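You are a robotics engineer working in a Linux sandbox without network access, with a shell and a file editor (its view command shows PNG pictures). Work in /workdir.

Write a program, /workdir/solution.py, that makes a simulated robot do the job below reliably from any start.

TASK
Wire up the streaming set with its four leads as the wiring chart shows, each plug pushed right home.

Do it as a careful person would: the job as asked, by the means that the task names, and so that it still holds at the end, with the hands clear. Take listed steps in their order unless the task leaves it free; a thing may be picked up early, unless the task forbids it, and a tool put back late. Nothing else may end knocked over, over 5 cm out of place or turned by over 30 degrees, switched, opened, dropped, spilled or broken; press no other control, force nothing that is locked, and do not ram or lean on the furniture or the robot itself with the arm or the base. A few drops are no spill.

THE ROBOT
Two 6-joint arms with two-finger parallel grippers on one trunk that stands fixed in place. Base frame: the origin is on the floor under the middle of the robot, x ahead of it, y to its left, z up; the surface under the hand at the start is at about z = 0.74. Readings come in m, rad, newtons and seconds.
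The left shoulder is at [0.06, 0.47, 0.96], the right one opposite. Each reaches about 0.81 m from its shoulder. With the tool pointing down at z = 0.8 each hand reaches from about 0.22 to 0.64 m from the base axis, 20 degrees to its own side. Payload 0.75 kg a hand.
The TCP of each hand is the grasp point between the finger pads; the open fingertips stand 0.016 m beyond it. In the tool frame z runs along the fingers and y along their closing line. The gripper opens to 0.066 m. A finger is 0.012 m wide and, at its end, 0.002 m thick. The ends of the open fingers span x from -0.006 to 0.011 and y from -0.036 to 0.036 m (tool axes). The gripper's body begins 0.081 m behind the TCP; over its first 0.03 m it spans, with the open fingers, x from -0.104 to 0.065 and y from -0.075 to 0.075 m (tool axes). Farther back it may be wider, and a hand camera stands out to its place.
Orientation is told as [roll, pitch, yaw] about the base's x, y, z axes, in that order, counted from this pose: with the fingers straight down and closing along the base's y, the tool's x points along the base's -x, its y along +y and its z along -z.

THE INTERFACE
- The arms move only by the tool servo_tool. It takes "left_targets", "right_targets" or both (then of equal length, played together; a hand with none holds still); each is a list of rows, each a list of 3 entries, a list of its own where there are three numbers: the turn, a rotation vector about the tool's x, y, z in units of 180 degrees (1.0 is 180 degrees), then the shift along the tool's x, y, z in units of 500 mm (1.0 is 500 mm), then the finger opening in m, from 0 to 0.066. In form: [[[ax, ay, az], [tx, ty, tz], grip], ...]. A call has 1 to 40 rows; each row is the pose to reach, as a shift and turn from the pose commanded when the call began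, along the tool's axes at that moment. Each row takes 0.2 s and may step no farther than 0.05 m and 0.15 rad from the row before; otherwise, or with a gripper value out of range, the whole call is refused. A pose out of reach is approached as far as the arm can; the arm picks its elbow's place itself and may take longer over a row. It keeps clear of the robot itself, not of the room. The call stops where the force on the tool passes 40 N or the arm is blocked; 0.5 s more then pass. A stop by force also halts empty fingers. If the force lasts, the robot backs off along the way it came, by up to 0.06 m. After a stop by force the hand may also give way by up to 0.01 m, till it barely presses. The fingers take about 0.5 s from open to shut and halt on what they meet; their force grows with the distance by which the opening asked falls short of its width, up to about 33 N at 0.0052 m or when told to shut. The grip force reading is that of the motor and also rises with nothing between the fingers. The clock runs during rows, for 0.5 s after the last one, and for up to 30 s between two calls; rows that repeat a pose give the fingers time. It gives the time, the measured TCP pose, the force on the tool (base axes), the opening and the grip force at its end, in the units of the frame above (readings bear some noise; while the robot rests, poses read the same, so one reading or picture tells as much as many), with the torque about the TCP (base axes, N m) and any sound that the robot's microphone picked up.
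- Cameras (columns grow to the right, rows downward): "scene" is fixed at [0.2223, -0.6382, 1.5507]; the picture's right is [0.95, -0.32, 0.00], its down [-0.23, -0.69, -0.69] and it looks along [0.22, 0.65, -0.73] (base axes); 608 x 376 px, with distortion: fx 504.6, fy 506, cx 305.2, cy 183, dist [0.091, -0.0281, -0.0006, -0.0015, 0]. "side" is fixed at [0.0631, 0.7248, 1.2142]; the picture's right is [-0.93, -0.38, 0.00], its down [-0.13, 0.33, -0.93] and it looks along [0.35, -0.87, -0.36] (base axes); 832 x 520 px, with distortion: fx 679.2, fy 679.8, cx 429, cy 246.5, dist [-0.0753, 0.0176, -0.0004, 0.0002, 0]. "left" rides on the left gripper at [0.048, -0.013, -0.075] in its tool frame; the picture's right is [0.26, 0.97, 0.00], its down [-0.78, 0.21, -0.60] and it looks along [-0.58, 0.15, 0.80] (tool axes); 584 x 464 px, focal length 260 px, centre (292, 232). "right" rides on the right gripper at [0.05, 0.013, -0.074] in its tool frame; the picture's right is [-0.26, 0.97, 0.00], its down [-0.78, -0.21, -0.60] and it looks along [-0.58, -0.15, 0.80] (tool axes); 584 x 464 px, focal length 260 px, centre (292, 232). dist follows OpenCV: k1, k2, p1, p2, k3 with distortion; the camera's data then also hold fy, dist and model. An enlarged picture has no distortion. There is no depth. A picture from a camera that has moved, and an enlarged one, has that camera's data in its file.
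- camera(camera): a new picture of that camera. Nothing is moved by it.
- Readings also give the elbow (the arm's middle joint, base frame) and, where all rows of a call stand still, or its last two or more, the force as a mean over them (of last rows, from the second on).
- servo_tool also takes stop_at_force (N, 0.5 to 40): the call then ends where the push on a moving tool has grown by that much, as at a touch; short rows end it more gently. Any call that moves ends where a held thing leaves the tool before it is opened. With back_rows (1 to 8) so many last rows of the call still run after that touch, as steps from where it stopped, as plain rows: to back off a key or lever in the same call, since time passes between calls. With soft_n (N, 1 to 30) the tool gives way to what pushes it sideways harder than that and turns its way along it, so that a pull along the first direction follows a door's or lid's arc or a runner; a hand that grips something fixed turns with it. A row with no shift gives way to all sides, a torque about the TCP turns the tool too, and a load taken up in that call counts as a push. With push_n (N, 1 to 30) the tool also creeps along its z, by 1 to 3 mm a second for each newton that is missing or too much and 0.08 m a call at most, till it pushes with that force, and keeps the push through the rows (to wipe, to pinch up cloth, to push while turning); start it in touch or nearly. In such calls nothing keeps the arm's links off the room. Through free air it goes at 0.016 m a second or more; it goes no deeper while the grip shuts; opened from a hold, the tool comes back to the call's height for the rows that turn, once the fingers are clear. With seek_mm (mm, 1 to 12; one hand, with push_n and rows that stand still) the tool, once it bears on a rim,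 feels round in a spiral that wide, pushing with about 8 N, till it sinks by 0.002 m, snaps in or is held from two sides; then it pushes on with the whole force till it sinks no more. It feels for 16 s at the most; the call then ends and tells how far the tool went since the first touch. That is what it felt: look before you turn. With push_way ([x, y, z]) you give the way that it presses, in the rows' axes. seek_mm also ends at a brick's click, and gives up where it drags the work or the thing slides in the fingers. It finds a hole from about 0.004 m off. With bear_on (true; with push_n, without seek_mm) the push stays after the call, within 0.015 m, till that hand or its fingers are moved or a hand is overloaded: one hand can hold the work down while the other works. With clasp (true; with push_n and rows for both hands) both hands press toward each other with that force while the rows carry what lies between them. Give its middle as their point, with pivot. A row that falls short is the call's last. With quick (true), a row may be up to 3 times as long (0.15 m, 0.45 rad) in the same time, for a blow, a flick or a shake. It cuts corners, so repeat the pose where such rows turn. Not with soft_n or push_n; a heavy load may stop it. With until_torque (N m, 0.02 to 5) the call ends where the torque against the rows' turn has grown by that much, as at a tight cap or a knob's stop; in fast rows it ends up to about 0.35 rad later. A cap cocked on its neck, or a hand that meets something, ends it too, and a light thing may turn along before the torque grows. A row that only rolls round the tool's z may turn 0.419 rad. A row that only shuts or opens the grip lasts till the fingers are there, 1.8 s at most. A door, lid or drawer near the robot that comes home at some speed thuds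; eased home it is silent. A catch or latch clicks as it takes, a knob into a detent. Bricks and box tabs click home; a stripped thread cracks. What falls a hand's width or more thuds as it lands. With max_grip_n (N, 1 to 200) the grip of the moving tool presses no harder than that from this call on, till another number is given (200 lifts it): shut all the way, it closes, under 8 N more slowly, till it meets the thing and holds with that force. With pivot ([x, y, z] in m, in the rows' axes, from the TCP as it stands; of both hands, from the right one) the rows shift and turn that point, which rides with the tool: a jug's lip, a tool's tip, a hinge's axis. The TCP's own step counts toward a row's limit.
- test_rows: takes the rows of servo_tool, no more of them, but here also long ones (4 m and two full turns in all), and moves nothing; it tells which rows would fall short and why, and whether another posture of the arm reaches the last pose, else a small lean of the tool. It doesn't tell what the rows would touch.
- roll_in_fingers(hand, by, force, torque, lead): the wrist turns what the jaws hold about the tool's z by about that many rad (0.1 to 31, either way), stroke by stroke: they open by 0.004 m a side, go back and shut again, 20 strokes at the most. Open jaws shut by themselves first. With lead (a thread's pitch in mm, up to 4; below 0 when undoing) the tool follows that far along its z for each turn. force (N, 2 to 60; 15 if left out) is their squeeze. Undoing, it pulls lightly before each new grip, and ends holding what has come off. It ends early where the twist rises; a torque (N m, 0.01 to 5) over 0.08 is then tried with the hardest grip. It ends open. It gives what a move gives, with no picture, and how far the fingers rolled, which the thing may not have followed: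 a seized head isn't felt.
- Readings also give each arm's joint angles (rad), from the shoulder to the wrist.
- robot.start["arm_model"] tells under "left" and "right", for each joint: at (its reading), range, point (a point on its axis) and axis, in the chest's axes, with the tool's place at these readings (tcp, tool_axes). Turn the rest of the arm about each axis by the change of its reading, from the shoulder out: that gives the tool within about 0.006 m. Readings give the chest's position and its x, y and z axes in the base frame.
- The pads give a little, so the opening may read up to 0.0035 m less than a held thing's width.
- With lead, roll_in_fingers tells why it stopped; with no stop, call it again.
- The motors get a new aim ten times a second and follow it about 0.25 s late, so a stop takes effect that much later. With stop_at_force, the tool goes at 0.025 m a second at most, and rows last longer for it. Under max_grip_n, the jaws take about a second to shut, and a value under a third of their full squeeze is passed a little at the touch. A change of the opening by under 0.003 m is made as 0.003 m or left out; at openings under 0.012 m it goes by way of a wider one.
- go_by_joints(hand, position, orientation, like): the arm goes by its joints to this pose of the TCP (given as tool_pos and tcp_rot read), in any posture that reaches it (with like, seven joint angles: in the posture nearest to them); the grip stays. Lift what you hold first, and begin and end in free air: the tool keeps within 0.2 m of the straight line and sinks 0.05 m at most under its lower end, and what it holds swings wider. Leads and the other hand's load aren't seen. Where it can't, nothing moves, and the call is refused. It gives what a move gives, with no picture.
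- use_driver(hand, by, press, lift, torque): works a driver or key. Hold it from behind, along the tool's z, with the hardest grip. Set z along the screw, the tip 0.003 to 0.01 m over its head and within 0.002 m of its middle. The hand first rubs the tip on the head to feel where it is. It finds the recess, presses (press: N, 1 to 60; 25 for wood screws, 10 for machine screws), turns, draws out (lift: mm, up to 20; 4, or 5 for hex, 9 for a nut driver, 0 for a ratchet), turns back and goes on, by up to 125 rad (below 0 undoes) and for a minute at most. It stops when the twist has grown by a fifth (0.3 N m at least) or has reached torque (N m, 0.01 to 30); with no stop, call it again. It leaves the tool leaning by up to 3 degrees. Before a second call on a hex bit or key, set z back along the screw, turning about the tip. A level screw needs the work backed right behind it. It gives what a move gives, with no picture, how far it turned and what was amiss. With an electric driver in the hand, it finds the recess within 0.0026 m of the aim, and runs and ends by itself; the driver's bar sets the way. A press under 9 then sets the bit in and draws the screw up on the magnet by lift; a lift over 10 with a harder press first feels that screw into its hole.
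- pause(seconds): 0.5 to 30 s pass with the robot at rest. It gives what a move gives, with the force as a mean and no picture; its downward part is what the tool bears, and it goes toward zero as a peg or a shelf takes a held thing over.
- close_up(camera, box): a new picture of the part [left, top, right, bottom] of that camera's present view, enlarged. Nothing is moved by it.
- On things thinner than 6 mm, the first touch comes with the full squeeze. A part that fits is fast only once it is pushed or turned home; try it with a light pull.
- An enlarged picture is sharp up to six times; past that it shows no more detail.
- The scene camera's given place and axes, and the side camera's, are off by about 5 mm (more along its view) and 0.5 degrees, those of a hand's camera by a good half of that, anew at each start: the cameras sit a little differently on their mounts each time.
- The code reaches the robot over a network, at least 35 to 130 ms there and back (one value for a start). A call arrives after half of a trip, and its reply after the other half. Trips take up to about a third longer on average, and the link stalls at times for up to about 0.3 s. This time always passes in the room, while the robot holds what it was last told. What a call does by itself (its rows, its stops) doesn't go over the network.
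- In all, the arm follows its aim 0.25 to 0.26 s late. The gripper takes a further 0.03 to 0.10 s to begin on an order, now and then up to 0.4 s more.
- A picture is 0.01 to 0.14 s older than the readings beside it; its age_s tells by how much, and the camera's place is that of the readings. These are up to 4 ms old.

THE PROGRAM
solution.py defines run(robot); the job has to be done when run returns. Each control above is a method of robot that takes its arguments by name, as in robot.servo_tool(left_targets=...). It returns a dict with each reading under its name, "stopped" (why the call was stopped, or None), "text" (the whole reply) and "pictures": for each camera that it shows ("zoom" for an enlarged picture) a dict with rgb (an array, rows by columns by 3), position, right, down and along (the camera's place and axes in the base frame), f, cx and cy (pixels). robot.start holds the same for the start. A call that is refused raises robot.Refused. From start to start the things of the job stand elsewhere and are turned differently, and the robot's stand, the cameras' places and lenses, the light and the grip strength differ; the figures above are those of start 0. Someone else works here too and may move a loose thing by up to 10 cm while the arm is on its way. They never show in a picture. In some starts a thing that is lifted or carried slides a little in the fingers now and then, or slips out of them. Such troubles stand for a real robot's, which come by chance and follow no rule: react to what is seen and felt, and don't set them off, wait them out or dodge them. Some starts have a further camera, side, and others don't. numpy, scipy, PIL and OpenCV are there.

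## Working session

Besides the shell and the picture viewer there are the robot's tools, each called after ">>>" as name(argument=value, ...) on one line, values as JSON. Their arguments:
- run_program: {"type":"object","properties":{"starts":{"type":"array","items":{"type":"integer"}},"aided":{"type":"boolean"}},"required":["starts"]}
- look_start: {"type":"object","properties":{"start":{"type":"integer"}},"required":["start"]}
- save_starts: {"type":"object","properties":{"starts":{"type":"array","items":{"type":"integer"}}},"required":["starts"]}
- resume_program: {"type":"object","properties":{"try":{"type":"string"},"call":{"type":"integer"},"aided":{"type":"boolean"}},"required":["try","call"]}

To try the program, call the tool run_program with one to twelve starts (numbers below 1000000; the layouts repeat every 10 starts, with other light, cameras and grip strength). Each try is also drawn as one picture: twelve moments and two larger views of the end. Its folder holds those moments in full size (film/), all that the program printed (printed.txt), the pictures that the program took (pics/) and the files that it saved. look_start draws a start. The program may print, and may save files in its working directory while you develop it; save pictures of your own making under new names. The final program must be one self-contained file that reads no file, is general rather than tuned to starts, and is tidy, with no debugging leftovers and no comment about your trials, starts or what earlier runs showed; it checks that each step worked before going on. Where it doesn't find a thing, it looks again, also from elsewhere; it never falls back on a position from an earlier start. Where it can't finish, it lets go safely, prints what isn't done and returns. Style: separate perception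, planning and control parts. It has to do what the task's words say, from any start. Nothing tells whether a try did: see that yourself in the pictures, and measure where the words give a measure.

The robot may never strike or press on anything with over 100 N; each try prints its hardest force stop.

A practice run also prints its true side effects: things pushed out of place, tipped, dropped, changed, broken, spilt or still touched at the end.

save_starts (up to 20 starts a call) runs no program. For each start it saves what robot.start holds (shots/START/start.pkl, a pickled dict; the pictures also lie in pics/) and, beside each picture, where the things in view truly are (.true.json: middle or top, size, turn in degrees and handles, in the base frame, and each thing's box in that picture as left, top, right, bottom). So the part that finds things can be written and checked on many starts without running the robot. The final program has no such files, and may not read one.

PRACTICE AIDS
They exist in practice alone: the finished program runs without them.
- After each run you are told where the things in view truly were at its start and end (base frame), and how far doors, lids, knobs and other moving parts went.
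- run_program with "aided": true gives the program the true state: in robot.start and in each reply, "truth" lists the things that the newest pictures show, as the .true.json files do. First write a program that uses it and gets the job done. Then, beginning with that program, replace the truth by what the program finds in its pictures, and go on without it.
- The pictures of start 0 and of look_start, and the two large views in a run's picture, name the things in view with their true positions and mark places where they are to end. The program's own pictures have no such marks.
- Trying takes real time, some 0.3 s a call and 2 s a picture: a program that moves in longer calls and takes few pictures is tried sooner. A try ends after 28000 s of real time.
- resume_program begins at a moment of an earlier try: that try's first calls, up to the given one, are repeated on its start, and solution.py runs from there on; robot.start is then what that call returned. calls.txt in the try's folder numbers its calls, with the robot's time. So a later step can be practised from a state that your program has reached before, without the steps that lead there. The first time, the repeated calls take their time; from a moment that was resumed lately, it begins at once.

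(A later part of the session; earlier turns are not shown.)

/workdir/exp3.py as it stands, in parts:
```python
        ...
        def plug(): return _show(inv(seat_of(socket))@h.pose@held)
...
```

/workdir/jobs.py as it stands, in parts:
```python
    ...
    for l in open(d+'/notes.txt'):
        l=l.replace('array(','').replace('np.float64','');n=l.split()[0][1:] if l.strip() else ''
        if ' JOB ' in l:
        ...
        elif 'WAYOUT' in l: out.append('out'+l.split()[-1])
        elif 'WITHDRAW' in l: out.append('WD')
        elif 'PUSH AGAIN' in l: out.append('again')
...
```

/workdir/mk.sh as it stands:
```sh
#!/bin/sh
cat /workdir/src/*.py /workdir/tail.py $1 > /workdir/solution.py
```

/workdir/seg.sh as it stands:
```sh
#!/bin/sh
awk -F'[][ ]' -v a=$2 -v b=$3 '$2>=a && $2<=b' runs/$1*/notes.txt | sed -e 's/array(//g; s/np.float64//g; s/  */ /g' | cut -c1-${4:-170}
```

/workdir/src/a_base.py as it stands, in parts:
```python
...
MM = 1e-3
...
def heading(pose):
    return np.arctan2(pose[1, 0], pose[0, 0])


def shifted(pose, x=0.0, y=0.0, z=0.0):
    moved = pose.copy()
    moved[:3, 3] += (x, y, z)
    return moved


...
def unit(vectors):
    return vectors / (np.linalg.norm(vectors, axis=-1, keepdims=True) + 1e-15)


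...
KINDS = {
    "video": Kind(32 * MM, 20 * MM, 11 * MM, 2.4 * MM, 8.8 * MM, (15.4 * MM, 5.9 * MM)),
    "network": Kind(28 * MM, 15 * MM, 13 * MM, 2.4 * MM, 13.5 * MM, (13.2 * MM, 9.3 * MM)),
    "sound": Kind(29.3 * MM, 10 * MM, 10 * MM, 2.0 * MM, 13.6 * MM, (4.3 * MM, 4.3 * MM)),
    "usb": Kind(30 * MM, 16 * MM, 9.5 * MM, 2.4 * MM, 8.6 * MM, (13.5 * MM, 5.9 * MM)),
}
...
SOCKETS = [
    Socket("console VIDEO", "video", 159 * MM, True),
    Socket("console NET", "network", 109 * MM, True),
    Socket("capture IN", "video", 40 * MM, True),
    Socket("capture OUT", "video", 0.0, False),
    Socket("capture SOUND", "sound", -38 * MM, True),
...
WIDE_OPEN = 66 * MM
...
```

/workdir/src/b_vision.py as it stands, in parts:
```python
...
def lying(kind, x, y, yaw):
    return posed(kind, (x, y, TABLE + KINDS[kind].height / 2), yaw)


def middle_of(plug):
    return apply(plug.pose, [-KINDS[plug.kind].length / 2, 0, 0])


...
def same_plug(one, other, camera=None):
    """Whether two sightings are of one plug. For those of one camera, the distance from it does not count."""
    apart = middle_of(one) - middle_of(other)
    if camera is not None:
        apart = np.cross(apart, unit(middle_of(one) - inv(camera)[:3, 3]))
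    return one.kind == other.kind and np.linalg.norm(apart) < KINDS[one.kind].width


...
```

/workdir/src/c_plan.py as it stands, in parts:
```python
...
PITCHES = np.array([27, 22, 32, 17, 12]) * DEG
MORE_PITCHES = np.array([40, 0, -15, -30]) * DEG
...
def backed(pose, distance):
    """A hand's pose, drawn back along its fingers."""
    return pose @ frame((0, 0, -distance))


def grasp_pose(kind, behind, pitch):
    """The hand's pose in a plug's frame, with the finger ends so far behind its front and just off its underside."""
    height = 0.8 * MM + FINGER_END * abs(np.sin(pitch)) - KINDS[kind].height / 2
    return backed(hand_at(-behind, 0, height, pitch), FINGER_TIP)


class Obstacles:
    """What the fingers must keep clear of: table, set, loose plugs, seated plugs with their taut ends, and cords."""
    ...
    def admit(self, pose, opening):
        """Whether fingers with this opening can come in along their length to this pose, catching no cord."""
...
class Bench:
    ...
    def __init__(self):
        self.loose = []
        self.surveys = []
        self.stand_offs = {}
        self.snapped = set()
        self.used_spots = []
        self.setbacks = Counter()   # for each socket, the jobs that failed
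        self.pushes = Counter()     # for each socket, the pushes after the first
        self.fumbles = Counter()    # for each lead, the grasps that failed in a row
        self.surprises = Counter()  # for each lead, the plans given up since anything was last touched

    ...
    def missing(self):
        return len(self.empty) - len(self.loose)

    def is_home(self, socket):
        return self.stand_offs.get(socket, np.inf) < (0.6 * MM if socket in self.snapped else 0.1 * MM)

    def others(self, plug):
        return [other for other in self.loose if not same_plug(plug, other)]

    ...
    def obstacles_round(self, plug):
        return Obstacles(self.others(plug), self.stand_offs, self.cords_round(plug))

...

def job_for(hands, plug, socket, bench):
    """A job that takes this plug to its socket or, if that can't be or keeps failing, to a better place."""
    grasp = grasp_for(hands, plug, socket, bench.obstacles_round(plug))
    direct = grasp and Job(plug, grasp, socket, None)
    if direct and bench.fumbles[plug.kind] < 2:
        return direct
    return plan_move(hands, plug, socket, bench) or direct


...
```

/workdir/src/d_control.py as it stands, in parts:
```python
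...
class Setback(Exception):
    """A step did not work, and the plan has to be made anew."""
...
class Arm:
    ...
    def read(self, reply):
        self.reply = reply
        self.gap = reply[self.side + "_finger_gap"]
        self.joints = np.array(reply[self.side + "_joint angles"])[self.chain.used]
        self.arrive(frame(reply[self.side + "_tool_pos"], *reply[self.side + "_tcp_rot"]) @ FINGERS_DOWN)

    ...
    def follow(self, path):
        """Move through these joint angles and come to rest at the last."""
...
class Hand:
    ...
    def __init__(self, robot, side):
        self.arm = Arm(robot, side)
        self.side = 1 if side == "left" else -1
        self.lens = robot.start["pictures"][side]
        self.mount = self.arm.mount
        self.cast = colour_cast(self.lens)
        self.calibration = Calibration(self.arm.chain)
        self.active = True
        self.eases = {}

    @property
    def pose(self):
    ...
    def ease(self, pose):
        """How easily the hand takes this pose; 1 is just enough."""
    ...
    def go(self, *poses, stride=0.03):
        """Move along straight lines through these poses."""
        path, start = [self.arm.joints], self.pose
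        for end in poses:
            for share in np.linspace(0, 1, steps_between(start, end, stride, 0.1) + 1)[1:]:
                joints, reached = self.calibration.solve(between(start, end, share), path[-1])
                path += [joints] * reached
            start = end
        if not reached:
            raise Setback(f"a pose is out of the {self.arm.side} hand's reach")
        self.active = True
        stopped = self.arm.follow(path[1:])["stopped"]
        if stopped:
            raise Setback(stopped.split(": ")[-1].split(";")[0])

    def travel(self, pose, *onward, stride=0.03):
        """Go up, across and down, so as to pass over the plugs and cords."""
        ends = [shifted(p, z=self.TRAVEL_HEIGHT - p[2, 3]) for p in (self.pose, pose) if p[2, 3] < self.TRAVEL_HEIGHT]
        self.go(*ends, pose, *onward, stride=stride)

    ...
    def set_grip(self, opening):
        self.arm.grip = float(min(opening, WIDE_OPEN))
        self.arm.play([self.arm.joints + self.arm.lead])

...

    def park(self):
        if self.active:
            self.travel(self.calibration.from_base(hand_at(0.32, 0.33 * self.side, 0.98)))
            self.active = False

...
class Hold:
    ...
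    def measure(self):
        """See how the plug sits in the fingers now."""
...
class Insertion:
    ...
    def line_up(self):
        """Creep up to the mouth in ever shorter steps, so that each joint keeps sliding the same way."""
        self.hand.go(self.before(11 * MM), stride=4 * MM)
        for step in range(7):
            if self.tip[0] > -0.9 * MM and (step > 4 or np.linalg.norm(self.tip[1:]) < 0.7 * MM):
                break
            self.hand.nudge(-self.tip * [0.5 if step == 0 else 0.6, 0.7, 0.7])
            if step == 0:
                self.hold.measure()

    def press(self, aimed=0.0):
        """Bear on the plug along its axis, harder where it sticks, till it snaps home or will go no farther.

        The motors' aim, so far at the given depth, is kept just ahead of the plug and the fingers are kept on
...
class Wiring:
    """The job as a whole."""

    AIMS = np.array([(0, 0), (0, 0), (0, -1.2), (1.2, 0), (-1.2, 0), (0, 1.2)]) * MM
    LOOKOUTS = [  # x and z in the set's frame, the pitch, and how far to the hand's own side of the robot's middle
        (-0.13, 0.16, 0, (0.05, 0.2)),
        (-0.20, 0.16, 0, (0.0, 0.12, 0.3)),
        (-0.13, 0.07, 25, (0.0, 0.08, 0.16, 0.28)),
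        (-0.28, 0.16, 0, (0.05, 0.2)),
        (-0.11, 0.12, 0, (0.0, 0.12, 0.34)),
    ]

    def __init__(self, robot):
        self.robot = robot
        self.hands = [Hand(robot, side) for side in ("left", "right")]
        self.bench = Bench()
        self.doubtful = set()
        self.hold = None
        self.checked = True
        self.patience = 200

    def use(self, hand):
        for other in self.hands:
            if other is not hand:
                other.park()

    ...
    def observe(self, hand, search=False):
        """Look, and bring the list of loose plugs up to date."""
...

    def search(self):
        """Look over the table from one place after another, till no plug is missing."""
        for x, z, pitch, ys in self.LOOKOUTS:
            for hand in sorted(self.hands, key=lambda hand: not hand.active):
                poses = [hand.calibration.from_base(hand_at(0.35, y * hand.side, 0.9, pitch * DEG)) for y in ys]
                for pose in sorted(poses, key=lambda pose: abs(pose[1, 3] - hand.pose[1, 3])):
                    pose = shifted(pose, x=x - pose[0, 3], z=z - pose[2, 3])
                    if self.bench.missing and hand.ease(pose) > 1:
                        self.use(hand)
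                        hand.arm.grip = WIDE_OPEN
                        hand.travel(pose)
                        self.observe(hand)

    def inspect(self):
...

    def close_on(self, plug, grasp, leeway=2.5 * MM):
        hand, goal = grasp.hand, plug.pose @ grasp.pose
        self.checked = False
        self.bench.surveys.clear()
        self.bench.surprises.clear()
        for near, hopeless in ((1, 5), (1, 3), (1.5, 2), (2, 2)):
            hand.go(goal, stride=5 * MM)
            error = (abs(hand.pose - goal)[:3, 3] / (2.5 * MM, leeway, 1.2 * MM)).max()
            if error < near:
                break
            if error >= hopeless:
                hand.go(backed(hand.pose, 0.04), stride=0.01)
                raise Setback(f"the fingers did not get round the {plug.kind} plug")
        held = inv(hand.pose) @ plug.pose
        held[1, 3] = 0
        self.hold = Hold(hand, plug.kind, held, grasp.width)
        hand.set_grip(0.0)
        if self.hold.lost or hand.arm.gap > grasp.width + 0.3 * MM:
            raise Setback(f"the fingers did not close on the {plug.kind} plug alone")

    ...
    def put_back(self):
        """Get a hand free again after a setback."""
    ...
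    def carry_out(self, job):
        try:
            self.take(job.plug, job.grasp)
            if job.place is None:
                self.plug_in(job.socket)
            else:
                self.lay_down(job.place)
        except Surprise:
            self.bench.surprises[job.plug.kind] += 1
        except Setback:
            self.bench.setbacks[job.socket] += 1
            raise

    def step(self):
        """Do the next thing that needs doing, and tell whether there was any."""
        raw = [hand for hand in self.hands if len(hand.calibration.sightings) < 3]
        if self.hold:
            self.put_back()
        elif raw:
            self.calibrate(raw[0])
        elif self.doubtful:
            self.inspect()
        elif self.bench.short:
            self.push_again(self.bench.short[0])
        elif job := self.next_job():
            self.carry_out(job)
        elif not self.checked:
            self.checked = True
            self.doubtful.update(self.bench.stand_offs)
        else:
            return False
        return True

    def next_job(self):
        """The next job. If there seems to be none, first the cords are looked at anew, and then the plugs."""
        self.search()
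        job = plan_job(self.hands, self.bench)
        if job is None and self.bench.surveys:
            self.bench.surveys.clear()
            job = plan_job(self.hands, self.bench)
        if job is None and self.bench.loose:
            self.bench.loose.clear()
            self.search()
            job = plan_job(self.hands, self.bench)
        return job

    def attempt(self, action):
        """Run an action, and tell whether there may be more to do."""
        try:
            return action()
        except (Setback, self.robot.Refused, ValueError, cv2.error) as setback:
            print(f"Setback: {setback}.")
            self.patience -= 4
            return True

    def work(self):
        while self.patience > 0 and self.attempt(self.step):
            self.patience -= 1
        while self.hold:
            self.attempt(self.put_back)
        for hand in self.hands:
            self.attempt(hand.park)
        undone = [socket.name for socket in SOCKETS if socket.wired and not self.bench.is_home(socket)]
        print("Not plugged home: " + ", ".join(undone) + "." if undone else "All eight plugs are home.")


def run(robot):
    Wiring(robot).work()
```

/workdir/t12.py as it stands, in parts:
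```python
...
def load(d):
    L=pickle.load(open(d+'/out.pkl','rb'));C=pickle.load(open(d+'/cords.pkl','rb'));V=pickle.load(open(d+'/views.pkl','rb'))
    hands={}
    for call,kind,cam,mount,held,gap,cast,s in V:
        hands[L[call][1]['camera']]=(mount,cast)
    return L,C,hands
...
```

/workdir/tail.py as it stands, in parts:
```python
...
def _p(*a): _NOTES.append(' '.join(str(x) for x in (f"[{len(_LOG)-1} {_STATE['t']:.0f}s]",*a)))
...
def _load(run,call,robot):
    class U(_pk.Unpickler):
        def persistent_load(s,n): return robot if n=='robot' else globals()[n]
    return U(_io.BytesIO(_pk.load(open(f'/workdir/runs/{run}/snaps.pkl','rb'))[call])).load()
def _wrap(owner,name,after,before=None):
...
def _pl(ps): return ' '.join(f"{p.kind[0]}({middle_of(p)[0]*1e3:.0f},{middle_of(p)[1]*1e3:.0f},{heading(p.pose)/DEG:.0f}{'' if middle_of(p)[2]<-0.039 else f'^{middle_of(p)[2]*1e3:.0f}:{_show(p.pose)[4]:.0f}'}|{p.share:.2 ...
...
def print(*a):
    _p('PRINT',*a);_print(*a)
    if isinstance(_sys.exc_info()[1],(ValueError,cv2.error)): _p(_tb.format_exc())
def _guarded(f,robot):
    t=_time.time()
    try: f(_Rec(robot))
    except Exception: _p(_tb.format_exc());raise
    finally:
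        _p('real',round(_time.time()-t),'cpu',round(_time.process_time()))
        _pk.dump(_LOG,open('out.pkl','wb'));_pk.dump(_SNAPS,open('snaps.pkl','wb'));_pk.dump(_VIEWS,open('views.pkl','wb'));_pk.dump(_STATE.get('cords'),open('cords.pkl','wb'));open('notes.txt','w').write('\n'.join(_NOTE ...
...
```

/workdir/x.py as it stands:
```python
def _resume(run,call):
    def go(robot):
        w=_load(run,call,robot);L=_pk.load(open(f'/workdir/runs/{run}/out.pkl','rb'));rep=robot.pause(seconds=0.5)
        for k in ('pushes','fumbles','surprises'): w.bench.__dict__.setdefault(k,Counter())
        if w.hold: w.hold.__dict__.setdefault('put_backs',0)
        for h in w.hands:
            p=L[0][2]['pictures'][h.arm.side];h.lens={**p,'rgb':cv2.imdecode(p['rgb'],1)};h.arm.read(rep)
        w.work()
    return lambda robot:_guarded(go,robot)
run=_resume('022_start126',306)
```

View /workdir/v/a.png

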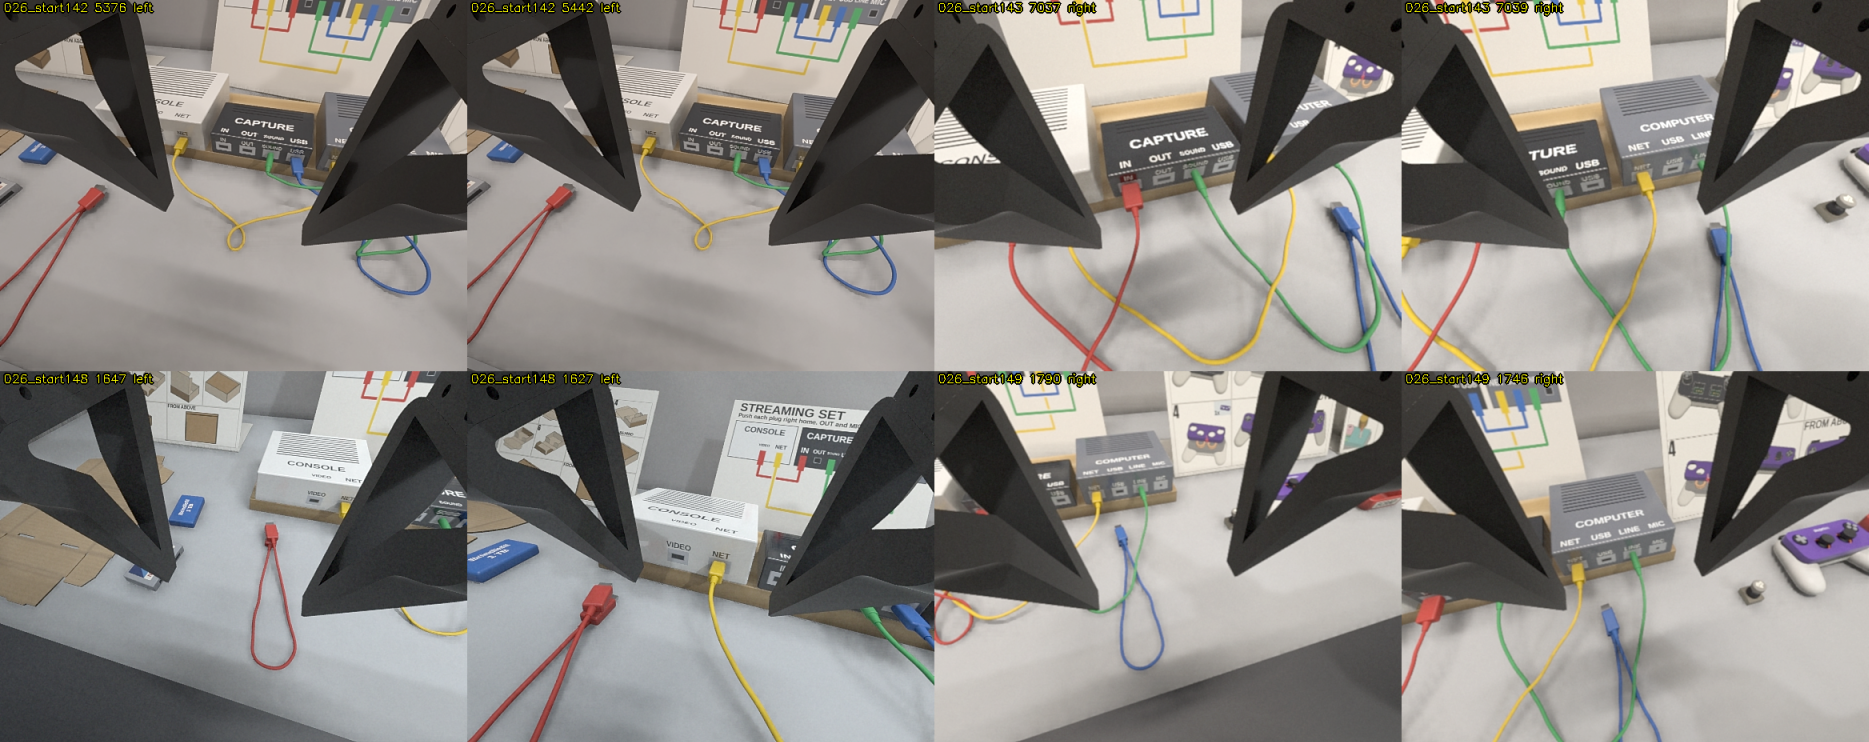

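```bash
cd /workdir; mkdir -p old/src_026; cp src/*.py old/src_026/; ./seg.sh 026_start142 4935 4956 200; for s in 140 141 144 145 146 147; do grep -E "TANGLED|PRINT (All|Not)|real" runs/026_start$s/notes.txt | cut -c1-60 | tr '\n' ' '; echo; done
```

```text
[4935 6702s] held 0.55 [ 0.9 -0.4 0.1 -0.1 0.1 -0.2] in set [-118.9 -110.9 6.9 -0. -21. 37.1]
[4936 6706s] go right [ -54.1 -213.7 11.7 0.3 -26.9 -0.2] err [-13.9 24.8 0.7 1.6 -0.1 2.3] F [-3.6, 4.1, 2.0] q [1.86, 0.5]
[4937 6706s] locate True (1.0, 21) [-0.1 0.1 -0.1 -0. -0. 0. ]
[4938 6706s] held 0.65 [-0.5 0.4 0.6 -0.4 0.4 0.2] in set [ -46.9 -188.2 1.3 1. 0.2 3.2]
[4939 6710s] go right [ -44.7 -214.1 11. 0.8 -27.3 -0.6] err [-9.2 17.4 2.6 0.7 -0.6 2.4] F [-4.0, 11.9, 1.3] q [1.84, 0.49]
[4940 6712s] nudge [ 10. -13.4 -2.1] 0 tip [-13.2 15.8 2.6] [ 1. -0.7 3.7] F [-6.1, 14.1, 1.5] pinch [14. 2.3] -14.6
[4941 6712s] held 0.76 [ 0.1 -0.3 -0. -0.1 -0.5 -0.4] in set [ -26.1 -198.9 2.7 0.8 -1.2 3.3]
[4942 6713s] nudge [ 7.5 -11.1 -2.1] 0 tip [-8.8 14.2 3.2] [ 0.8 -1.5 4.1] F [-6.4, 15.9, 1.5] pinch [12.2 2.5] -14.7
[4943 6714s] >> ['stopped in row 3 (right hand): the arm was blocked; the commanded pose is now the measured one']
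[4943 6714s] nudge [ 5.3 -9.9 -2.2] 0 tip [-9.6 23.9 4.6] [ 1.5 -2.1 6.2] F [0.3, 4.1, -1.2] pinch [20.9 3.5] -14.7
[4944 6716s] nudge [ 5.7 -16.8 -3.2] 0 tip [-8.6 22.4 2.3] [ 1.7 -2. 7.7] F [0.7, 9.4, -2.1] pinch [18.6 1.3] -14.7
[4945 6717s] nudge [ 5.2 -15.7 -1.6] 0 tip [-6.7 18.6 1.7] [ 2. -2.1 9. ] F [0.8, 14.0, -4.1] pinch [14.2 0.7] -14.7
[4946 6718s] nudge [ 4. -13. -1.2] 0 tip [-4.1 15. 2.9] [ 2.3 -2.4 9.9] F [-0.8, 16.0, -3.1] pinch [10.1 1.7] -14.7
[4947 6719s] nudge [ 2.4 -10.5 -2. ] 0 tip [-3.4 13.7 3.9] [ 2.5 -2.8 11. ] F [-1.5, 19.3, -3.7] pinch [8.4 2.5] -14.7
[4947 6719s] PRESS [-3.4 13.7 3.9]
[4948 6720s] nudge [ 0. -9.4 -2.5] 3.5 tip [-1.2 12.2 7.6] [ 3.2 -3.6 12. ] F [-2.1, 22.5, -4.1] pinch [6.3 5.9] -14.7
[4949 6720s] held 0.68 [ 0.3 -0. -0.3 -0.2 -0.1 0. ] in set [ -13.7 -204.3 7.1 3.1 -3.7 12. ]
[4950 6722s] >> ['stopped in row 3 (right hand): the arm was blocked; the commanded pose is now the measured one']
[4950 6722s] nudge [ 1.1 -8.6 -5.4] 1.5 tip [-5.2 20.9 7.2] [ 3.3 -3.9 14.1] F [-2.7, 1.8, -0.9] pinch [14. 5.2] -15.0
[4951 6722s] PRINT Setback: the sound plug is not seen between the fingers.
[4951 6722s] PUT BACK
[4953 6725s] go right [ -60.4 -201.9 16.4 5.1 -30.6 11.9] err [ 2.5 -0.5 0.1 -0.1 -0.1 -0.2] F [3.5, 6.8, -2.9] q [1.97, 0.27]
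[4954 6728s] go right [ -94.3 -225.5 -2.5 1.2 -26.8 -0.4] err [-5.8 18.2 5.2 1.5 -0.9 1.8] F [3.7, 12.2, 2.3] q [2.02, 0.42]
[4955 6730s] go right [ -80.8 -225. -29.3 1.2 -26.8 -0.4] err [ 3.2 -1.1 2.2 0.4 -0.2 -0.4] F [-0.4, 7.8, 3.6] q [1.98, 0.39]
[110 161s] TANGLED [552 662s] PRINT All eight plugs are home. [552 662s] real 1053 cpu 45 
[108 142s] TANGLED [474 474s] PRINT All eight plugs are home. [474 474s] real 747 cpu 31 
[107 141s] TANGLED [1463 1647s] PRINT All eight plugs are home. [1463 1647s] real 2299 cpu 244 
[106 145s] TANGLED [2120 2586s] PRINT All eight plugs are home. [2120 2586s] real 3376 cpu 448 
[107 139s] TANGLED [577 563s] PRINT All eight plugs are home. [577 563s] real 901 cpu 34 
[109 149s] TANGLED [827 915s] PRINT All eight plugs are home. [827 915s] real 1374 cpu 100 
```

```bash
cd /workdir; cat > e.py <<'E'
import re
def sub(f,a,b):
    s=open(f).read();assert s.count(a)==1,(f,a,s.count(a));open(f,'w').write(s.replace(a,b))
d='src/d_control.py';c='src/c_plan.py'
# giving way after a stop
sub(d,'''        self.active = True
        self.eases = {}
''','''        self.active = True
        self.snag = None
        self.eases = {}
''')
sub(d,'''        stopped = self.arm.follow(path[1:])["stopped"]
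        if stopped:
            raise Setback(stopped.split(": ")[-1].split(";")[0])
''','''        reply = self.arm.follow(path[1:])
        if reply["stopped"]:
            self.snag = np.array(reply[self.arm.side + "_wrist_force"])
            raise Setback(f"the {self.arm.side} hand was stopped on its way")
''')
sub(d,'''    def park(self):
''','''    def get_free(self):
        """Give way to what has stopped the empty hand, such as a cord, and draw the fingers out of it."""
        way, self.snag = unit(self.snag * (1, 1, 0)), None
        self.set_grip(min(self.arm.gap, 12 * MM))
        poses = (shifted(self.pose, *distance * way) for distance in (0.05, 0.025))
        slack = next((pose for pose in poses if Obstacles().admit(pose, self.arm.gap)), self.pose)
        self.go(slack, backed(slack, 0.08), stride=0.01)

    def park(self):
''')
sub(d,'''            if step == 0:
                self.hold.measure()

''','''            if step == 0:
                self.hold.measure()
        if np.linalg.norm(self.tip) > 5 * MM:
            raise Setback(f"the {self.hold.kind} plug is held back")

''')
sub(d,'''        hand.arm.grip = WIDE_OPEN
        hand.travel(backed(pose, 0.07))
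        self.observe(hand)
''','''        hand.travel(backed(pose, 0.09))
        hand.set_grip(WIDE_OPEN)
        self.observe(hand)

    def brush(self, plug):
        """Stroke across a plug that can't be made out from near, as it may be two that lie one upon the other."""
        stroke = plan_stroke(self.hands, plug, self.bench.obstacles_round(plug))
        if stroke is None:
            raise Setback(f"the {plug.kind} plugs can't be parted")
        hand, start, end = stroke
        self.use(hand)
        self.touch()
        hand.set_grip(3 * MM)
        hand.travel(backed(start, 0.03))
        hand.go(start, end, backed(end, 0.04), stride=6 * MM)
''')
sub(d,'''    def close_on(self, plug, grasp, leeway=2.5 * MM):
        hand, goal = grasp.hand, plug.pose @ grasp.pose
        self.checked = False
        self.bench.surveys.clear()
        self.bench.surprises.clear()
''','''    def close_on(self, plug, grasp, leeway=2.5 * MM):
        hand, goal = grasp.hand, plug.pose @ grasp.pose
        self.bench.disturb()
''')
sub(d,'''        self.touch()
''','''        self.bench.disturb()
''')
sub(d,'''        self.hold = None
        self.checked = True
        self.patience = 200
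''','''        self.hold = None
        self.unfound = 0
''')
sub(d,'''    def search(self):
        """Look over the table from one place after another, till no plug is missing."""
''','''    def search(self, enough):
        """Look over the table from one place after another, till enough is found."""
''')
sub(d,'''                    if self.bench.missing and hand.ease(pose) > 1:
''','''                    if enough():
                        return
                    if hand.ease(pose) > 1:
''')
sub(d,'''            self.bench.surprises[job.plug.kind] += 1
''','''            self.bench.surprises[job.plug.kind] += 1
            if self.bench.keeps_vanishing(job.plug):
                self.brush(job.plug)
''')
sub(d,'''        raw = [hand for hand in self.hands if len(hand.calibration.sightings) < 3]
        if self.hold:
            self.put_back()
''','''        raw = [hand for hand in self.hands if len(hand.calibration.sightings) < 3]
        snagged = [hand for hand in self.hands if hand.snag is not None]
        if self.hold:
            self.put_back()
        elif snagged:
            snagged[0].get_free()
''')
sub(d,'''        elif not self.checked:
            self.checked = True
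''','''        elif not self.bench.checked:
            self.bench.checked = True
''')
s=open(d).read();i=s.index('    def next_job(self):');j=s.index('def run(robot):')
s=s[:i]+'''    def next_job(self):
        """The next job. If there seems to be none, first the cords are looked at anew, and then the plugs."""
        bench, plan = self.bench, functools.partial(plan_job, self.hands, self.bench)
        self.search(lambda: bench.missing <= self.unfound)
        self.unfound = bench.missing
        job = plan()
        if job is None and bench.surveys:
            bench.surveys.clear()
            job = plan()
        if job is None and bench.empty:
            bench.loose.clear()
            self.search(plan)
            job = plan()
        return job

    def attempt(self, action):
        """Run an action, and tell whether there may be more to do."""
        try:
            return action()
        except (Setback, self.robot.Refused, ValueError, cv2.error) as setback:
            print(f"Setback: {setback}.")
            return True

    def work(self):
        for _ in range(self.MOST_STEPS):
            if max(hand.arm.reply["time_s"] for hand in self.hands) > self.MOST_SECONDS or not self.attempt(self.step):
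                break
        while self.hold:
            self.attempt(self.put_back)
        for hand in self.hands:
            self.attempt(hand.park)
        undone = [socket.name for socket in SOCKETS if socket.wired and not self.bench.is_home(socket)]
        print("Not plugged home: " + ", ".join(undone) + "." if undone else "All eight plugs are home.")


'''+s[j:]
open(d,'w').write(s)
sub(d,'''    AIMS = np.array(''','''    MOST_STEPS = 150
    MOST_SECONDS = 1800
    AIMS = np.array(''')
sub(c,'''        self.used_spots = []
''','''        self.checked = True
        self.used_spots = []
''')
sub(c,'''    def others(self, plug):
''','''    def disturb(self):
        """Forget what may no longer hold once something is touched."""
        self.checked = False
        self.surveys.clear()
        self.surprises.clear()

    def keeps_vanishing(self, plug):
        """Whether this plug has been sighted more than once, but is not found from near."""
        return self.surprises[plug.kind] > 1 and not any(same_plug(plug, other) for other in self.loose)

    def others(self, plug):
''')
sub(c,'''def job_for(''','''def plan_stroke(hands, plug, obstacles):
    """A hand with its first and last pose for a stroke that passes just over a plug from the side, or None."""
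    size = KINDS[plug.kind]
    above = shifted(lying(plug.kind, *middle_of(plug)[:2], heading(plug.pose)), z=size.height + MM)
    for pitch, hand, side in itertools.product([*PITCHES, *MORE_PITCHES], hands, (1, -1)):
        pose = grasp_pose(plug.kind, size.length / 2, pitch)
        ends = [above @ shifted(pose, y=side * aside) for aside in (0.028, -0.015)]
        if all(hand.ease(end) > 1 and obstacles.admit(end, 3 * MM) for end in ends):
            return hand, *ends
    return None


def job_for(''')
E
python e.py; awk 'length>120{print FILENAME": "FNR}' src/*.py
python - <<'E'
import pickle
for s in (142,143,148,149):
    print(s,sorted(pickle.load(open(f'/workdir/runs/026_start{s}/snaps.pkl','rb')))[:40])
E
python jobs.py 026_start148 026_start149 026_start143 026_start142| cut -c1-900
```

```text
142 [95, 167, 191, 194, 272, 344, 415, 440, 443, 509, 583, 649, 720, 723, 789, 856, 935, 1006, 1030, 1033, 1100, 1169, 1234, 1313, 1380, 1447, 1516, 1595, 1660, 1731, 1756, 1759, 1826, 1908, 1909, 1910, 1911, 1912, 1913, 1914]
143 [108, 173, 245, 269, 272, 337, 408, 435, 438, 503, 574, 599, 602, 667, 739, 769, 772, 779, 782, 813, 816, 894, 965, 998, 1001, 1073, 1096, 1099, 1165, 1231, 1297, 1363, 1429, 1495, 1561, 1627, 1693, 1759, 1825, 1891]
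148 [113, 184, 211, 214, 285, 309, 312, 378, 443, 522, 588, 653, 724, 757, 760, 777, 780, 845, 911, 976, 1047, 1073, 1076, 1141, 1212, 1241, 1244, 1256, 1289, 1292, 1315, 1318, 1323, 1389, 1450, 1453, 1456, 1459, 1462, 1465]
149 [106, 186, 251, 322, 349, 352, 423, 448, 451, 523, 557, 560, 567, 570, 596, 599, 665, 737, 766, 769, 847, 912, 992, 1057, 1128, 1153, 1156, 1221, 1292, 1318, 1321, 1386, 1452, 1518, 1585, 1664, 1725, 1728, 1731, 1734]
026_start148 113:TANGLED 174:u(-79,-173,-20)R22/27>coUSB 275:n(-128,57,-4)L21/27>csNET 373:s(-131,-72,-44)R22/27>coLINE 439:v(-61,230,15)L23/27>csVIDEO 504:s(-131,-72,-44)L63/27>MOVE[-61,-95] out70 583:s(-72,-49,25)R22/27>caSOUND 649:v(-61,231,16)L23/27>csVIDEO 714:s(-84,-109,-40)R22/27>coLINE again 841:v(-61,231,16)L23/27>csVIDEO 906:s(-89,-65,70)R22/27>caSOUND 972:v(-61,231,16)L23/27>csVIDEO 1037:u(-56,-30,57)R22/27>caUSB out7 1137:v(-61,230,16)L23/27>csVIDEO 1202:s(-100,-72,74)R22/27>caSOUND 1246:n(-25,5,-20)R21/27>coNET 1285:!40 N again 1318:v(-61,230,17)L24/32>caIN 1384:v(-61,229,16)L23/27>csVIDEO 1450:NONE 1530:v(-61,229,16)L23/27>csVIDEO 1596:v(-61,229,16)L23/27>csVIDEO 1662:NONE
026_start149 106:TANGLED 167:s(-69,9,5)L53/27>MOVE[-60,-14] out46 247:u(-123,-130,19)R22/27>coUSB 312:n(-74,71,-14)L21/27>csNET 413:s(-75,-20,2)R22/27>caSOUND 512:s(-77,-103,-10)R22/27>coLINE again 567:!the fingers did not get round the sound  again 660:u(-123,-125,20)R22/27>caUSB 726:n(-50,17,-9)R21/27>coNET 830:v(-74,172,41)L75/27>MOVE[-60,231] out65 908:u(-124,-129,22)R22/27>coUSB 973:v(-83,212,28)L16/-0>MOVE[-60,184] 1053:u(-124,-130,22)R22/27>coUSB 1118:v(-72,181,16)L23/27>caIN 1217:u(-124,-129,21)R22/27>coUSB 1282:v(-138,180,77)L23/27>csVIDEO 1382:u(-124,-129,21)R22/27>coUSB 1447:u(-123,-125,21)R22/27>caUSB 1513:u(-123,-125,20)R22/27>caUSB 1579:u(-126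,-132,2)R22/27>coUSB 1646:u(-126,-132,2)R51/17>MOVE[-60,-165] out18 1725:NONE 1805:NONE
026_start143 108:TANGLED 169:u(-89,-214,-9)R22/27>coUSB 234:v(-86,112,-23)L23/27>csVIDEO 333:u(-89,-214,-10)R22/27>coUSB 398:n(-87,57,3)L21/27>csNET 499:u(-89,-214,-10)R22/27>coUSB 564:v(-56,240,4)L23/27>caIN 663:u(-89,-214,-9)R22/27>coUSB 728:s(-59,-155,-12)R22/27>coLINE again 779:!the fingers did not get round the sound  again 877:n(-54,-29,-22)L51/27>MOVE[-61,-3] 955:n(-67,-7,-19)R21/27>coNET 1062:s(-80,-52,34)R22/27>caSOUND 1160:u(-93,-210,-31)R22/27>coUSB 1226:u(-93,-210,-31)R22/27>coUSB 1292:u(-93,-210,-31)R22/27>coUSB 1358:u(-93,-210,-31)R22/27>coUSB 1424:u(-93,-210,-31)R22/27>coUSB 1490:u(-93,-210,-31)R22/27>coUSB 1556:u(-93,-210,-31)R22/27>coUSB 1622:u(-93,-210,-31)R22/27>coUSB 1688:u(-93,-210,-31)R22/27>coUSB 1754:u(-93,-210,-31)R22/27>coUSB 1820:u(-93,-210,-31)R22/27>coUSB 1886:u(-93,-210,-31)R22/27>coUSB 1952:u(-93,-211,-31)R22/27>coUSB 2018:u(-93,-210,-31)R22/27>coUSB 2084:u
026_start142 95:TANGLED 156:s(-103,-106,-18)R22/27>coLINE 255:n(-90,35,7)L51/27>MOVE[-86,61] out35 333:u(-94,-145,2)R73/27>MOVE[-85,-120] out69 344:!the fingers did not get round the usb pl 405:n(-102,59,11)L21/27>csNET 504:u(-106,-166,-19)R53/27>MOVE[-85,-107] 570:u(-106,-165,-18)R53/27>MOVE[-110,-107] out64 583:!the fingers did not get round the usb pl 644:n(-110,-18,-79)L21/27>MOVE[-112,-36] 710:n(-110,-18,-78)L69/17>MOVE[-62,-66] out78 720:!the fingers did not close on the network 784:v(-129,217,-11^-26:-12)L23/27>csVIDEO 850:n(-109,-18,-76)L30/27>MOVE[-112,-36] 917:n(-109,-19,-76)L20/22>MOVE[-87,-66] 996:n(-97,-60,-62)R19/17>coNET 1094:s(-106,15,59)R22/27>caSOUND 1161:s(-106,15,59)R51/22>MOVE[-62,-9] 1230:v(-128,228,-14)L24/32>csVIDEO 1295:u(-108,-167,-10)R53/27>MOVE[-85,-181] out60 1374:s(-104,8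,63)R22/27>caSOUND 1441:s(-104,8,63)R51/22>MOVE[-137,66] 1508:s(-104,8,62)R61/22>MOVE[-1
```

```bash
cd /workdir; cat > e.py <<'E'
def sub(f,a,b):
    s=open(f).read();assert s.count(a)==1,(f,a,s.count(a));open(f,'w').write(s.replace(a,b))
d='src/d_control.py'
sub(d,'''        if reply["stopped"]:
            self.snag = np.array(reply[self.arm.side + "_wrist_force"])
''','''        self.snag = np.array(reply[self.arm.side + "_wrist_force"]) if reply["stopped"] else None
        if reply["stopped"]:
''')
E
python e.py
cat > res.py <<'E'
def _resume(cases,more=1200):
    def go(robot):
        best=None
        for run,call in cases:
            L=_pk.load(open(f'/workdir/runs/{run}/out.pkl','rb'));t=[l[2]['time_s'] for l in L[:call+1] if 'time_s' in l[2]][-1]
            t0=robot.start.get('time_s') or robot.pause(seconds=0.5)['time_s']
            if best is None or abs(t-t0)<best[0]: best=(abs(t-t0),run,call,L[0])
        _,run,call,first=best;_p('RESUME',best[:3]);del L
        w=_load(run,call,robot);rep=robot.pause(seconds=0.5)
        Wiring.MOST_SECONDS=rep['time_s']+more
        w.__dict__.setdefault('unfound',0);w.bench.__dict__.setdefault('checked',False)
        for h in w.hands:
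            h.__dict__.setdefault('snag',None)
            p=first[2]['pictures'][h.arm.side];h.lens={**p,'rgb':cv2.imdecode(p['rgb'],1)};h.arm.read(rep)
        w.work()
    return lambda robot:_guarded(go,robot)
E
cat >> tail.py <<'E'
_wrap(Wiring,'brush',None,lambda w,p:_p('BRUSH',_pl([p])))
_wrap(Hand,'get_free',None,lambda h:_p('GETFREE',h.snag))
E
sed -i "s/        elif 'WITHDRAW' in l: out.append('WD')/        elif 'WITHDRAW' in l: out.append('WD')\n        elif 'BRUSH' in l: out.append(f'{n}:BRUSH')\n        elif 'GETFREE' in l: out.append(f'{n}:FREE')/" jobs.py
(cat res.py; echo "run=_resume([('026_start148',113),('026_start149',106),('026_start143',108),('026_start142',95)])") > x.py; ./mk.sh x.py; python -c "import solution"
```

```text
(no output)
```

>>> resume_program(try="026_start148", call=113)

```text
start 148: the program ran to its end; ended at 1387 s after 1057 calls; force stops 1, the hardest at 40 N; side effects: none; picture: runs/027_start148/film.png
truly, at the start (base frame, m): video lead middle [0.303, 0.165, 0.743]; video plug middle [0.424, 0.193, 0.745], turned -90.0 degrees; video plug middle [0.424, 0.137, 0.745], turned -90.0 degrees; network lead middle [0.301, 0.045, 0.743]; network plug middle [0.415, 0.096, 0.746], turned -78.0 degrees; network plug middle [0.427, 0.041, 0.746], turned -79.0 degrees; sound lead middle [0.276, -0.034, 0.745]; sound plug middle [0.401, -0.065, 0.745], turned 82.0 degrees; sound plug middle [0.364, -0.098, 0.746], turned 44.0 degrees; usb lead middle [0.296, -0.202, 0.743]; usb plug middle [0.42, -0.198, 0.745], turned -101.0 degrees; usb plug middle [0.409, -0.252, 0.745], turned -101.0 degrees; worn stick module middle [0.405, -0.39, 0.757], turned -90.0 degrees; new stick module middle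 [0.439, -0.52, 0.775], turned -89.0 degrees; gamepad faceplate middle [0.445, -0.54, 0.776], turned -90.0 degrees; game cartridge middle [0.325, 0.365, 0.748], turned -6.0 degrees
truly, at the end (base frame, m): video lead middle [0.262, 0.139, 0.743]; video plug middle [0.41, 0.182, 0.745], turned -86.0 degrees; video plug middle [0.323, 0.017, 0.745], turned -127.0 degrees; network lead middle [0.366, -0.114, 0.747]; network plug middle [0.467, 0.016, 0.746], turned -49.0 degrees; network plug middle [0.469, -0.238, 0.746], turned -124.0 degrees; sound lead middle [0.351, -0.075, 0.745]; sound plug middle [0.47, -0.123, 0.747], turned 85.0 degrees; sound plug middle [0.445, -0.126, 0.745], turned 42.0 degrees; usb lead middle [0.354, -0.154, 0.743]; usb plug middle [0.471, -0.181, 0.745], turned -95.0 degrees; usb plug middle [0.47, -0.154, 0.745], turned -89.0 degrees; worn stick module middle [0.405, -0.39, 0.757], turned -90.0 degrees; portable drive middle [0.455, 0.365, 0.748], turned 5.0 degrees; new stick module middle [0.439, -0.52, 0.775], turned -89.0 degrees; gamepad faceplate middle [0.445, -0.54, 0.776], turned -90.0 degrees
truly, parts that move: brown postal box right side turns from 90 (shut) to 0 (open) degrees: 0 at the start, 0 to 0 on the way, 0 at the end; brown postal box right front ear turns from 90 (shut) to 0 (open) degrees: -0 at the start, -0 to -0 on the way, -0 at the end; brown postal box right back ear turns from 90 (shut) to 0 (open) degrees: 0 at the start, 0 to 0 on the way, 0 at the end
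Setback: the fingers did not get round the sound plug.
Setback: the fingers did not close on the usb plug alone.
Not plugged home: console VIDEO, console NET, capture IN, capture SOUND, capture USB, computer NET, computer USB, computer LINE.
```

```bash
cd /workdir; python jobs.py 027 | cut -c1-2500; grep -E "STANDOFF|PRESSED|RESUME" runs/027_start148/notes.txt | sed -e 's/array(//g; s/np.float64//g; s/  */ /g' | cut -c1-130 | head -40
```

```text
027_start148 62:u(-50,-100,-19)R22/27>coUSB WD 207:s(-103,0,-43)R21/22>coLINE 213:s(-103,-0,-43)L63/27>MOVE[-136,-5] 219:s(-104,-0,-43)R76/40>MOVE[-136,-110] out60 231:!the fingers did not get round the sound  233:s(-104,2,-43)L63/27>MOVE[-86,-20] out65 257:u(-7,-139,-45)R35/40>MOVE[-61,-141] 278:u(-67,-139,-41)R22/27>coUSB 289:!40 N 289:!the fingers did not close on the usb plu 296:u(-25,6,22)R22/27>caUSB 411:u(-52,-146,-63)R22/27>caUSB 528:s(-120,-22,-39)R22/27>caSOUND 601:s(-8,-31,-2^-31:-0)R22/27>caSOUND 606:n(-115,112,-17)L51/27>MOVE[-111,88] out38 688:s(-47,42,55)R22/27>caSOUND 745:n(-124,85,-11)R21/27>coNET 799:s(-130,-78,12)R22/27>caSOUND 803:s(-27,-31,-26)R22/27>caSOUND 808:n(-118,137,-25)L21/27>csNET 817:v(-32,293,18)L23/27>csVIDEO 823:v(-31,293,20)L23/27>csVIDEO 827:BRUSH 834:v(-31,258,6)L23/27>csVIDEO 839:v(-32,257,5)L55/27>MOVE[-59,241] out57 859:n(-112,112,63)R21/27>csNET WD 938:n(-51,-115,-40)R21/27>coNET 997:s(-6,-26,2)R22/27>caSOUND 1010:n(-1,112,41)R51/27>MOVE[-62,110] 1015:v(-74,239,2)L23/27>MOVE[-109,150] 1036:v(-118,146,-23)L23/27>MOVE[-134,117]
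[0 0s] RESUME (0.0, '026_start148', 113)
[105 282s] PRESSED False False
[134 306s] PRESSED True False
[140 312s] STANDOFF computer USB None 0.0 [-0. 0. -0. 0. 0. -0.]
[143 313s] STANDOFF computer USB None 0.0 [0. 0. 0. 0. 0. 0.]
[146 315s] STANDOFF computer USB None 0.0 [0. 0. 0. 0. 0. 0.]
[338 568s] PRESSED True False
[344 573s] STANDOFF capture USB None 0.11 [-11.2 -1.5 -1.5 -0. -5.5 -1. ]
[347 574s] STANDOFF capture USB None 0.0 [ 0. -0. 0. 0. 0. -0.]
[350 576s] STANDOFF capture USB None 0.22 [ -5.9 -4. 1. -0. -11.5 -6.5]
[455 697s] PRESSED True False
[461 703s] STANDOFF capture USB None 0.19 [ -9.8 -0.2 0.7 -1. -11.7 0.5]
[464 704s] STANDOFF capture USB None 0.0 [-0. -0. 0. 0. 0. -0.]
[467 706s] STANDOFF capture USB None 0.27 [ -5. -1.3 1.8 -1.4 -14.3 -0.8]
[567 824s] PRESSED True False
[573 830s] STANDOFF capture SOUND None 0.21 [-7. 0.4 -0.4 0.7 -8. -5.7]
[576 831s] STANDOFF capture SOUND None 0.19 [-11.7 -2.7 -0.4 -0.1 -7.4 -4.8]
[579 833s] STANDOFF capture SOUND None 0.0 [-0. -0. 0. 0. 0. 0.]
[726 1018s] PRESSED True False
[732 1024s] STANDOFF capture SOUND None 0.0 [ 0. 0. -0. -0. 0. 0.]
[735 1025s] STANDOFF capture SOUND None 0.0 [-0. 0. 0. 0. 0. -0.]
[738 1027s] STANDOFF capture SOUND None 0.04 [-5.3 -0.2 0.1 0.2 -8.2 -1.3]
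[787 1078s] PRESSED True False
[793 1084s] STANDOFF computer NET None 0.14 [-12.3 -0.8 0. 1.8 -7.8 -1.3]
[796 1085s] STANDOFF computer NET None 0.0 [ 0. -0. 0. -0. 0. 0.]
[799 1087s] STANDOFF computer NET None 0.16 [-9.7 0.4 -1.5 3.1 5.3 0.3]
[898 1211s] PRESSED False False
[924 1233s] PRESSED True False
[930 1238s] STANDOFF console NET None 0.0 [-0. 0. 0. -0. 0. -0.]
[933 1240s] STANDOFF console NET None 0.0 [0. 0. 0. 0. 0. 0.]
[936 1241s] STANDOFF console NET None 0.0 [-0. 0. -0. -0. 0. -0.]
[981 1284s] PRESSED True False
[987 1290s] STANDOFF computer NET None 0.06 [-7.7 -0.1 0.3 0.1 -9.2 -0.4]
[990 1291s] STANDOFF computer NET None 0.12 [-14.9 0.3 -0.2 0.6 -9.1 2.8]
[993 1292s] STANDOFF computer NET None 0.08 [ -0.1 -0.5 1.5 3.9 -13.9 -0.9]
```

View /workdir/runs/027_start148/film.png

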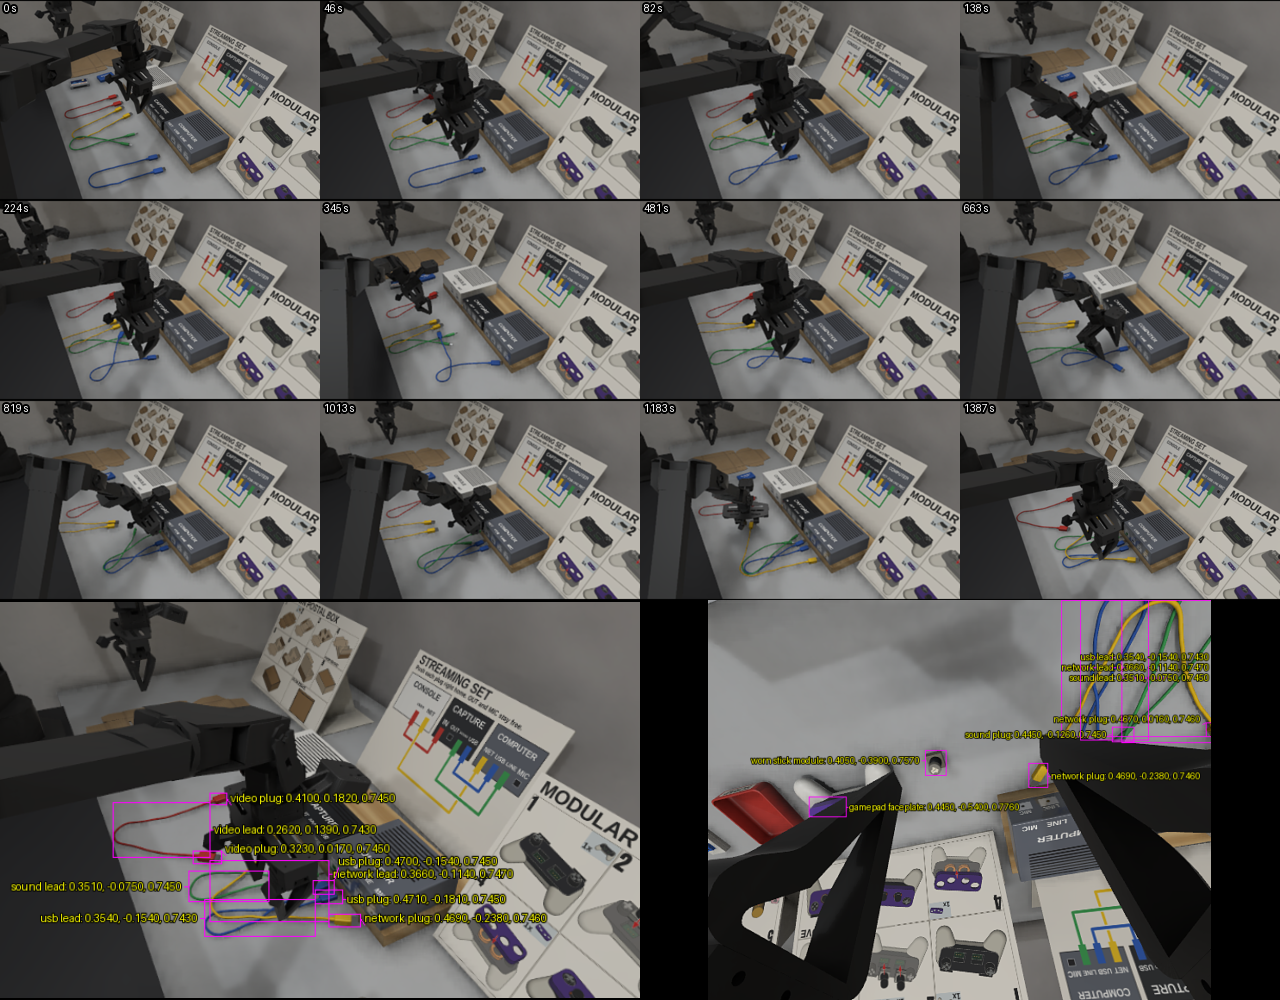

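```bash
cd /workdir; grep SHIFT runs/026_start14[2389]/notes.txt; grep -E "locate" runs/027_start148/notes.txt | sed -e 's/array(//g; s/np.float64//g; s/  */ /g' | cut -c1-100 | head -12; echo; grep -c "locate True" runs/027_start148/notes.txt; grep -c "locate False" runs/027_start148/notes.txt; echo natural; cat runs/023_*/notes.txt | grep -c "locate True"; cat runs/023_*/notes.txt | grep -B1 "locate False" | sed -e 's/array(//g; s/np.float64//g; s/  */ /g' | cut -c1-90 | head -20
```

```text
runs/026_start142/notes.txt:[0 0s] SHIFT [ 20.9 -49.2   2.4]
runs/026_start143/notes.txt:[0 0s] SHIFT [ -23.8 -114.3   -3.2]
runs/026_start148/notes.txt:[0 0s] SHIFT [27.1 73.5  2.4]
runs/026_start149/notes.txt:[0 0s] SHIFT [ 12.6 -34.    6.7]
[3 166s] locate False (0.0, 0) [0. 0. 0. 0. 0. 0.]
[5 168s] locate False (0.29, 23) [0. 0. 0. 0. 0. 0.]
[8 174s] locate False (0.13, 23) [0. 0. 0. 0. 0. 0.]
[10 177s] locate False (0.13, 20) [0. 0. 0. 0. 0. 0.]
[12 179s] locate False (0.21, 39) [0. 0. 0. 0. 0. 0.]
[14 181s] locate False (0.3, 68) [0. 0. 0. 0. 0. 0.]
[16 184s] locate False (0.18, 25) [0. 0. 0. 0. 0. 0.]
[19 188s] locate False (0.0, 0) [0. 0. 0. 0. 0. 0.]
[21 190s] locate False (0.15, 6) [0. 0. 0. 0. 0. 0.]
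[23 193s] locate False (0.19, 26) [0. 0. 0. 0. 0. 0.]
[25 196s] locate False (0.19, 21) [0. 0. 0. 0. 0. 0.]
[27 198s] locate False (0.13, 9) [0. 0. 0. 0. 0. 0.]

0
263
natural
514
[30 39s] go right [-51.1 -37.9 12.3 -0.4 -17.5 0. ] err [ 0.1 -4.2 -2. -0.3 0.6 -0.3] F [-
[31 39s] locate False (0.93, 14) [0. 0. 0. 0. 0. 0.]
--
[177 171s] go right [ -52.3 -213.7 12.8 -1.8 -19.3 0.7] err [-2.1 -0.6 -1.9 0.3 0.5 -0.3] 
[178 171s] locate False (1.0, 17) [0. 0. 0. 0. 0. 0.]
--
[287 272s] go left [-94.9 201.5 65. 0. -5. 7.5] err [-0.8 2. -5.9 0.9 0.4 -0.3] F [-4.7, 7
[288 272s] locate False (1.0, 17) [0. 0. 0. 0. 0. 0.]
--
[289 275s] go left [-137.2 178.9 22.1 -0.5 -26.8 40.5] err [-1.5 2. -0.9 0.4 -0.4 -0.2] F 
[290 275s] locate False (1.0, 2) [0. 0. 0. 0. 0. 0.]
--
[147 148s] go right [ -55.3 -214. 12.5 0.1 -27.4 0.1] err [-1.9 -0.6 2.6 0.2 0.3 -0.2] F [
[148 148s] locate False (1.0, 15) [0. 0. 0. 0. 0. 0.]
--
[234 233s] go left [-41.8 225.2 65. -0. -5. -2.1] err [-3.6 2.3 -3.9 0. 0.5 0. ] F [-1.0, 
[235 233s] locate False (0.0, 0) [0. 0. 0. 0. 0. 0.]
--
[236 235s] go left [-89.3 226.2 23.9 -0.4 -22. -4.1] err [ 2.6 -1.6 4.9 -0.4 -0.3 0.1] F [
[237 235s] locate False (1.0, 19) [0. 0. 0. 0. 0. 0.]
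```

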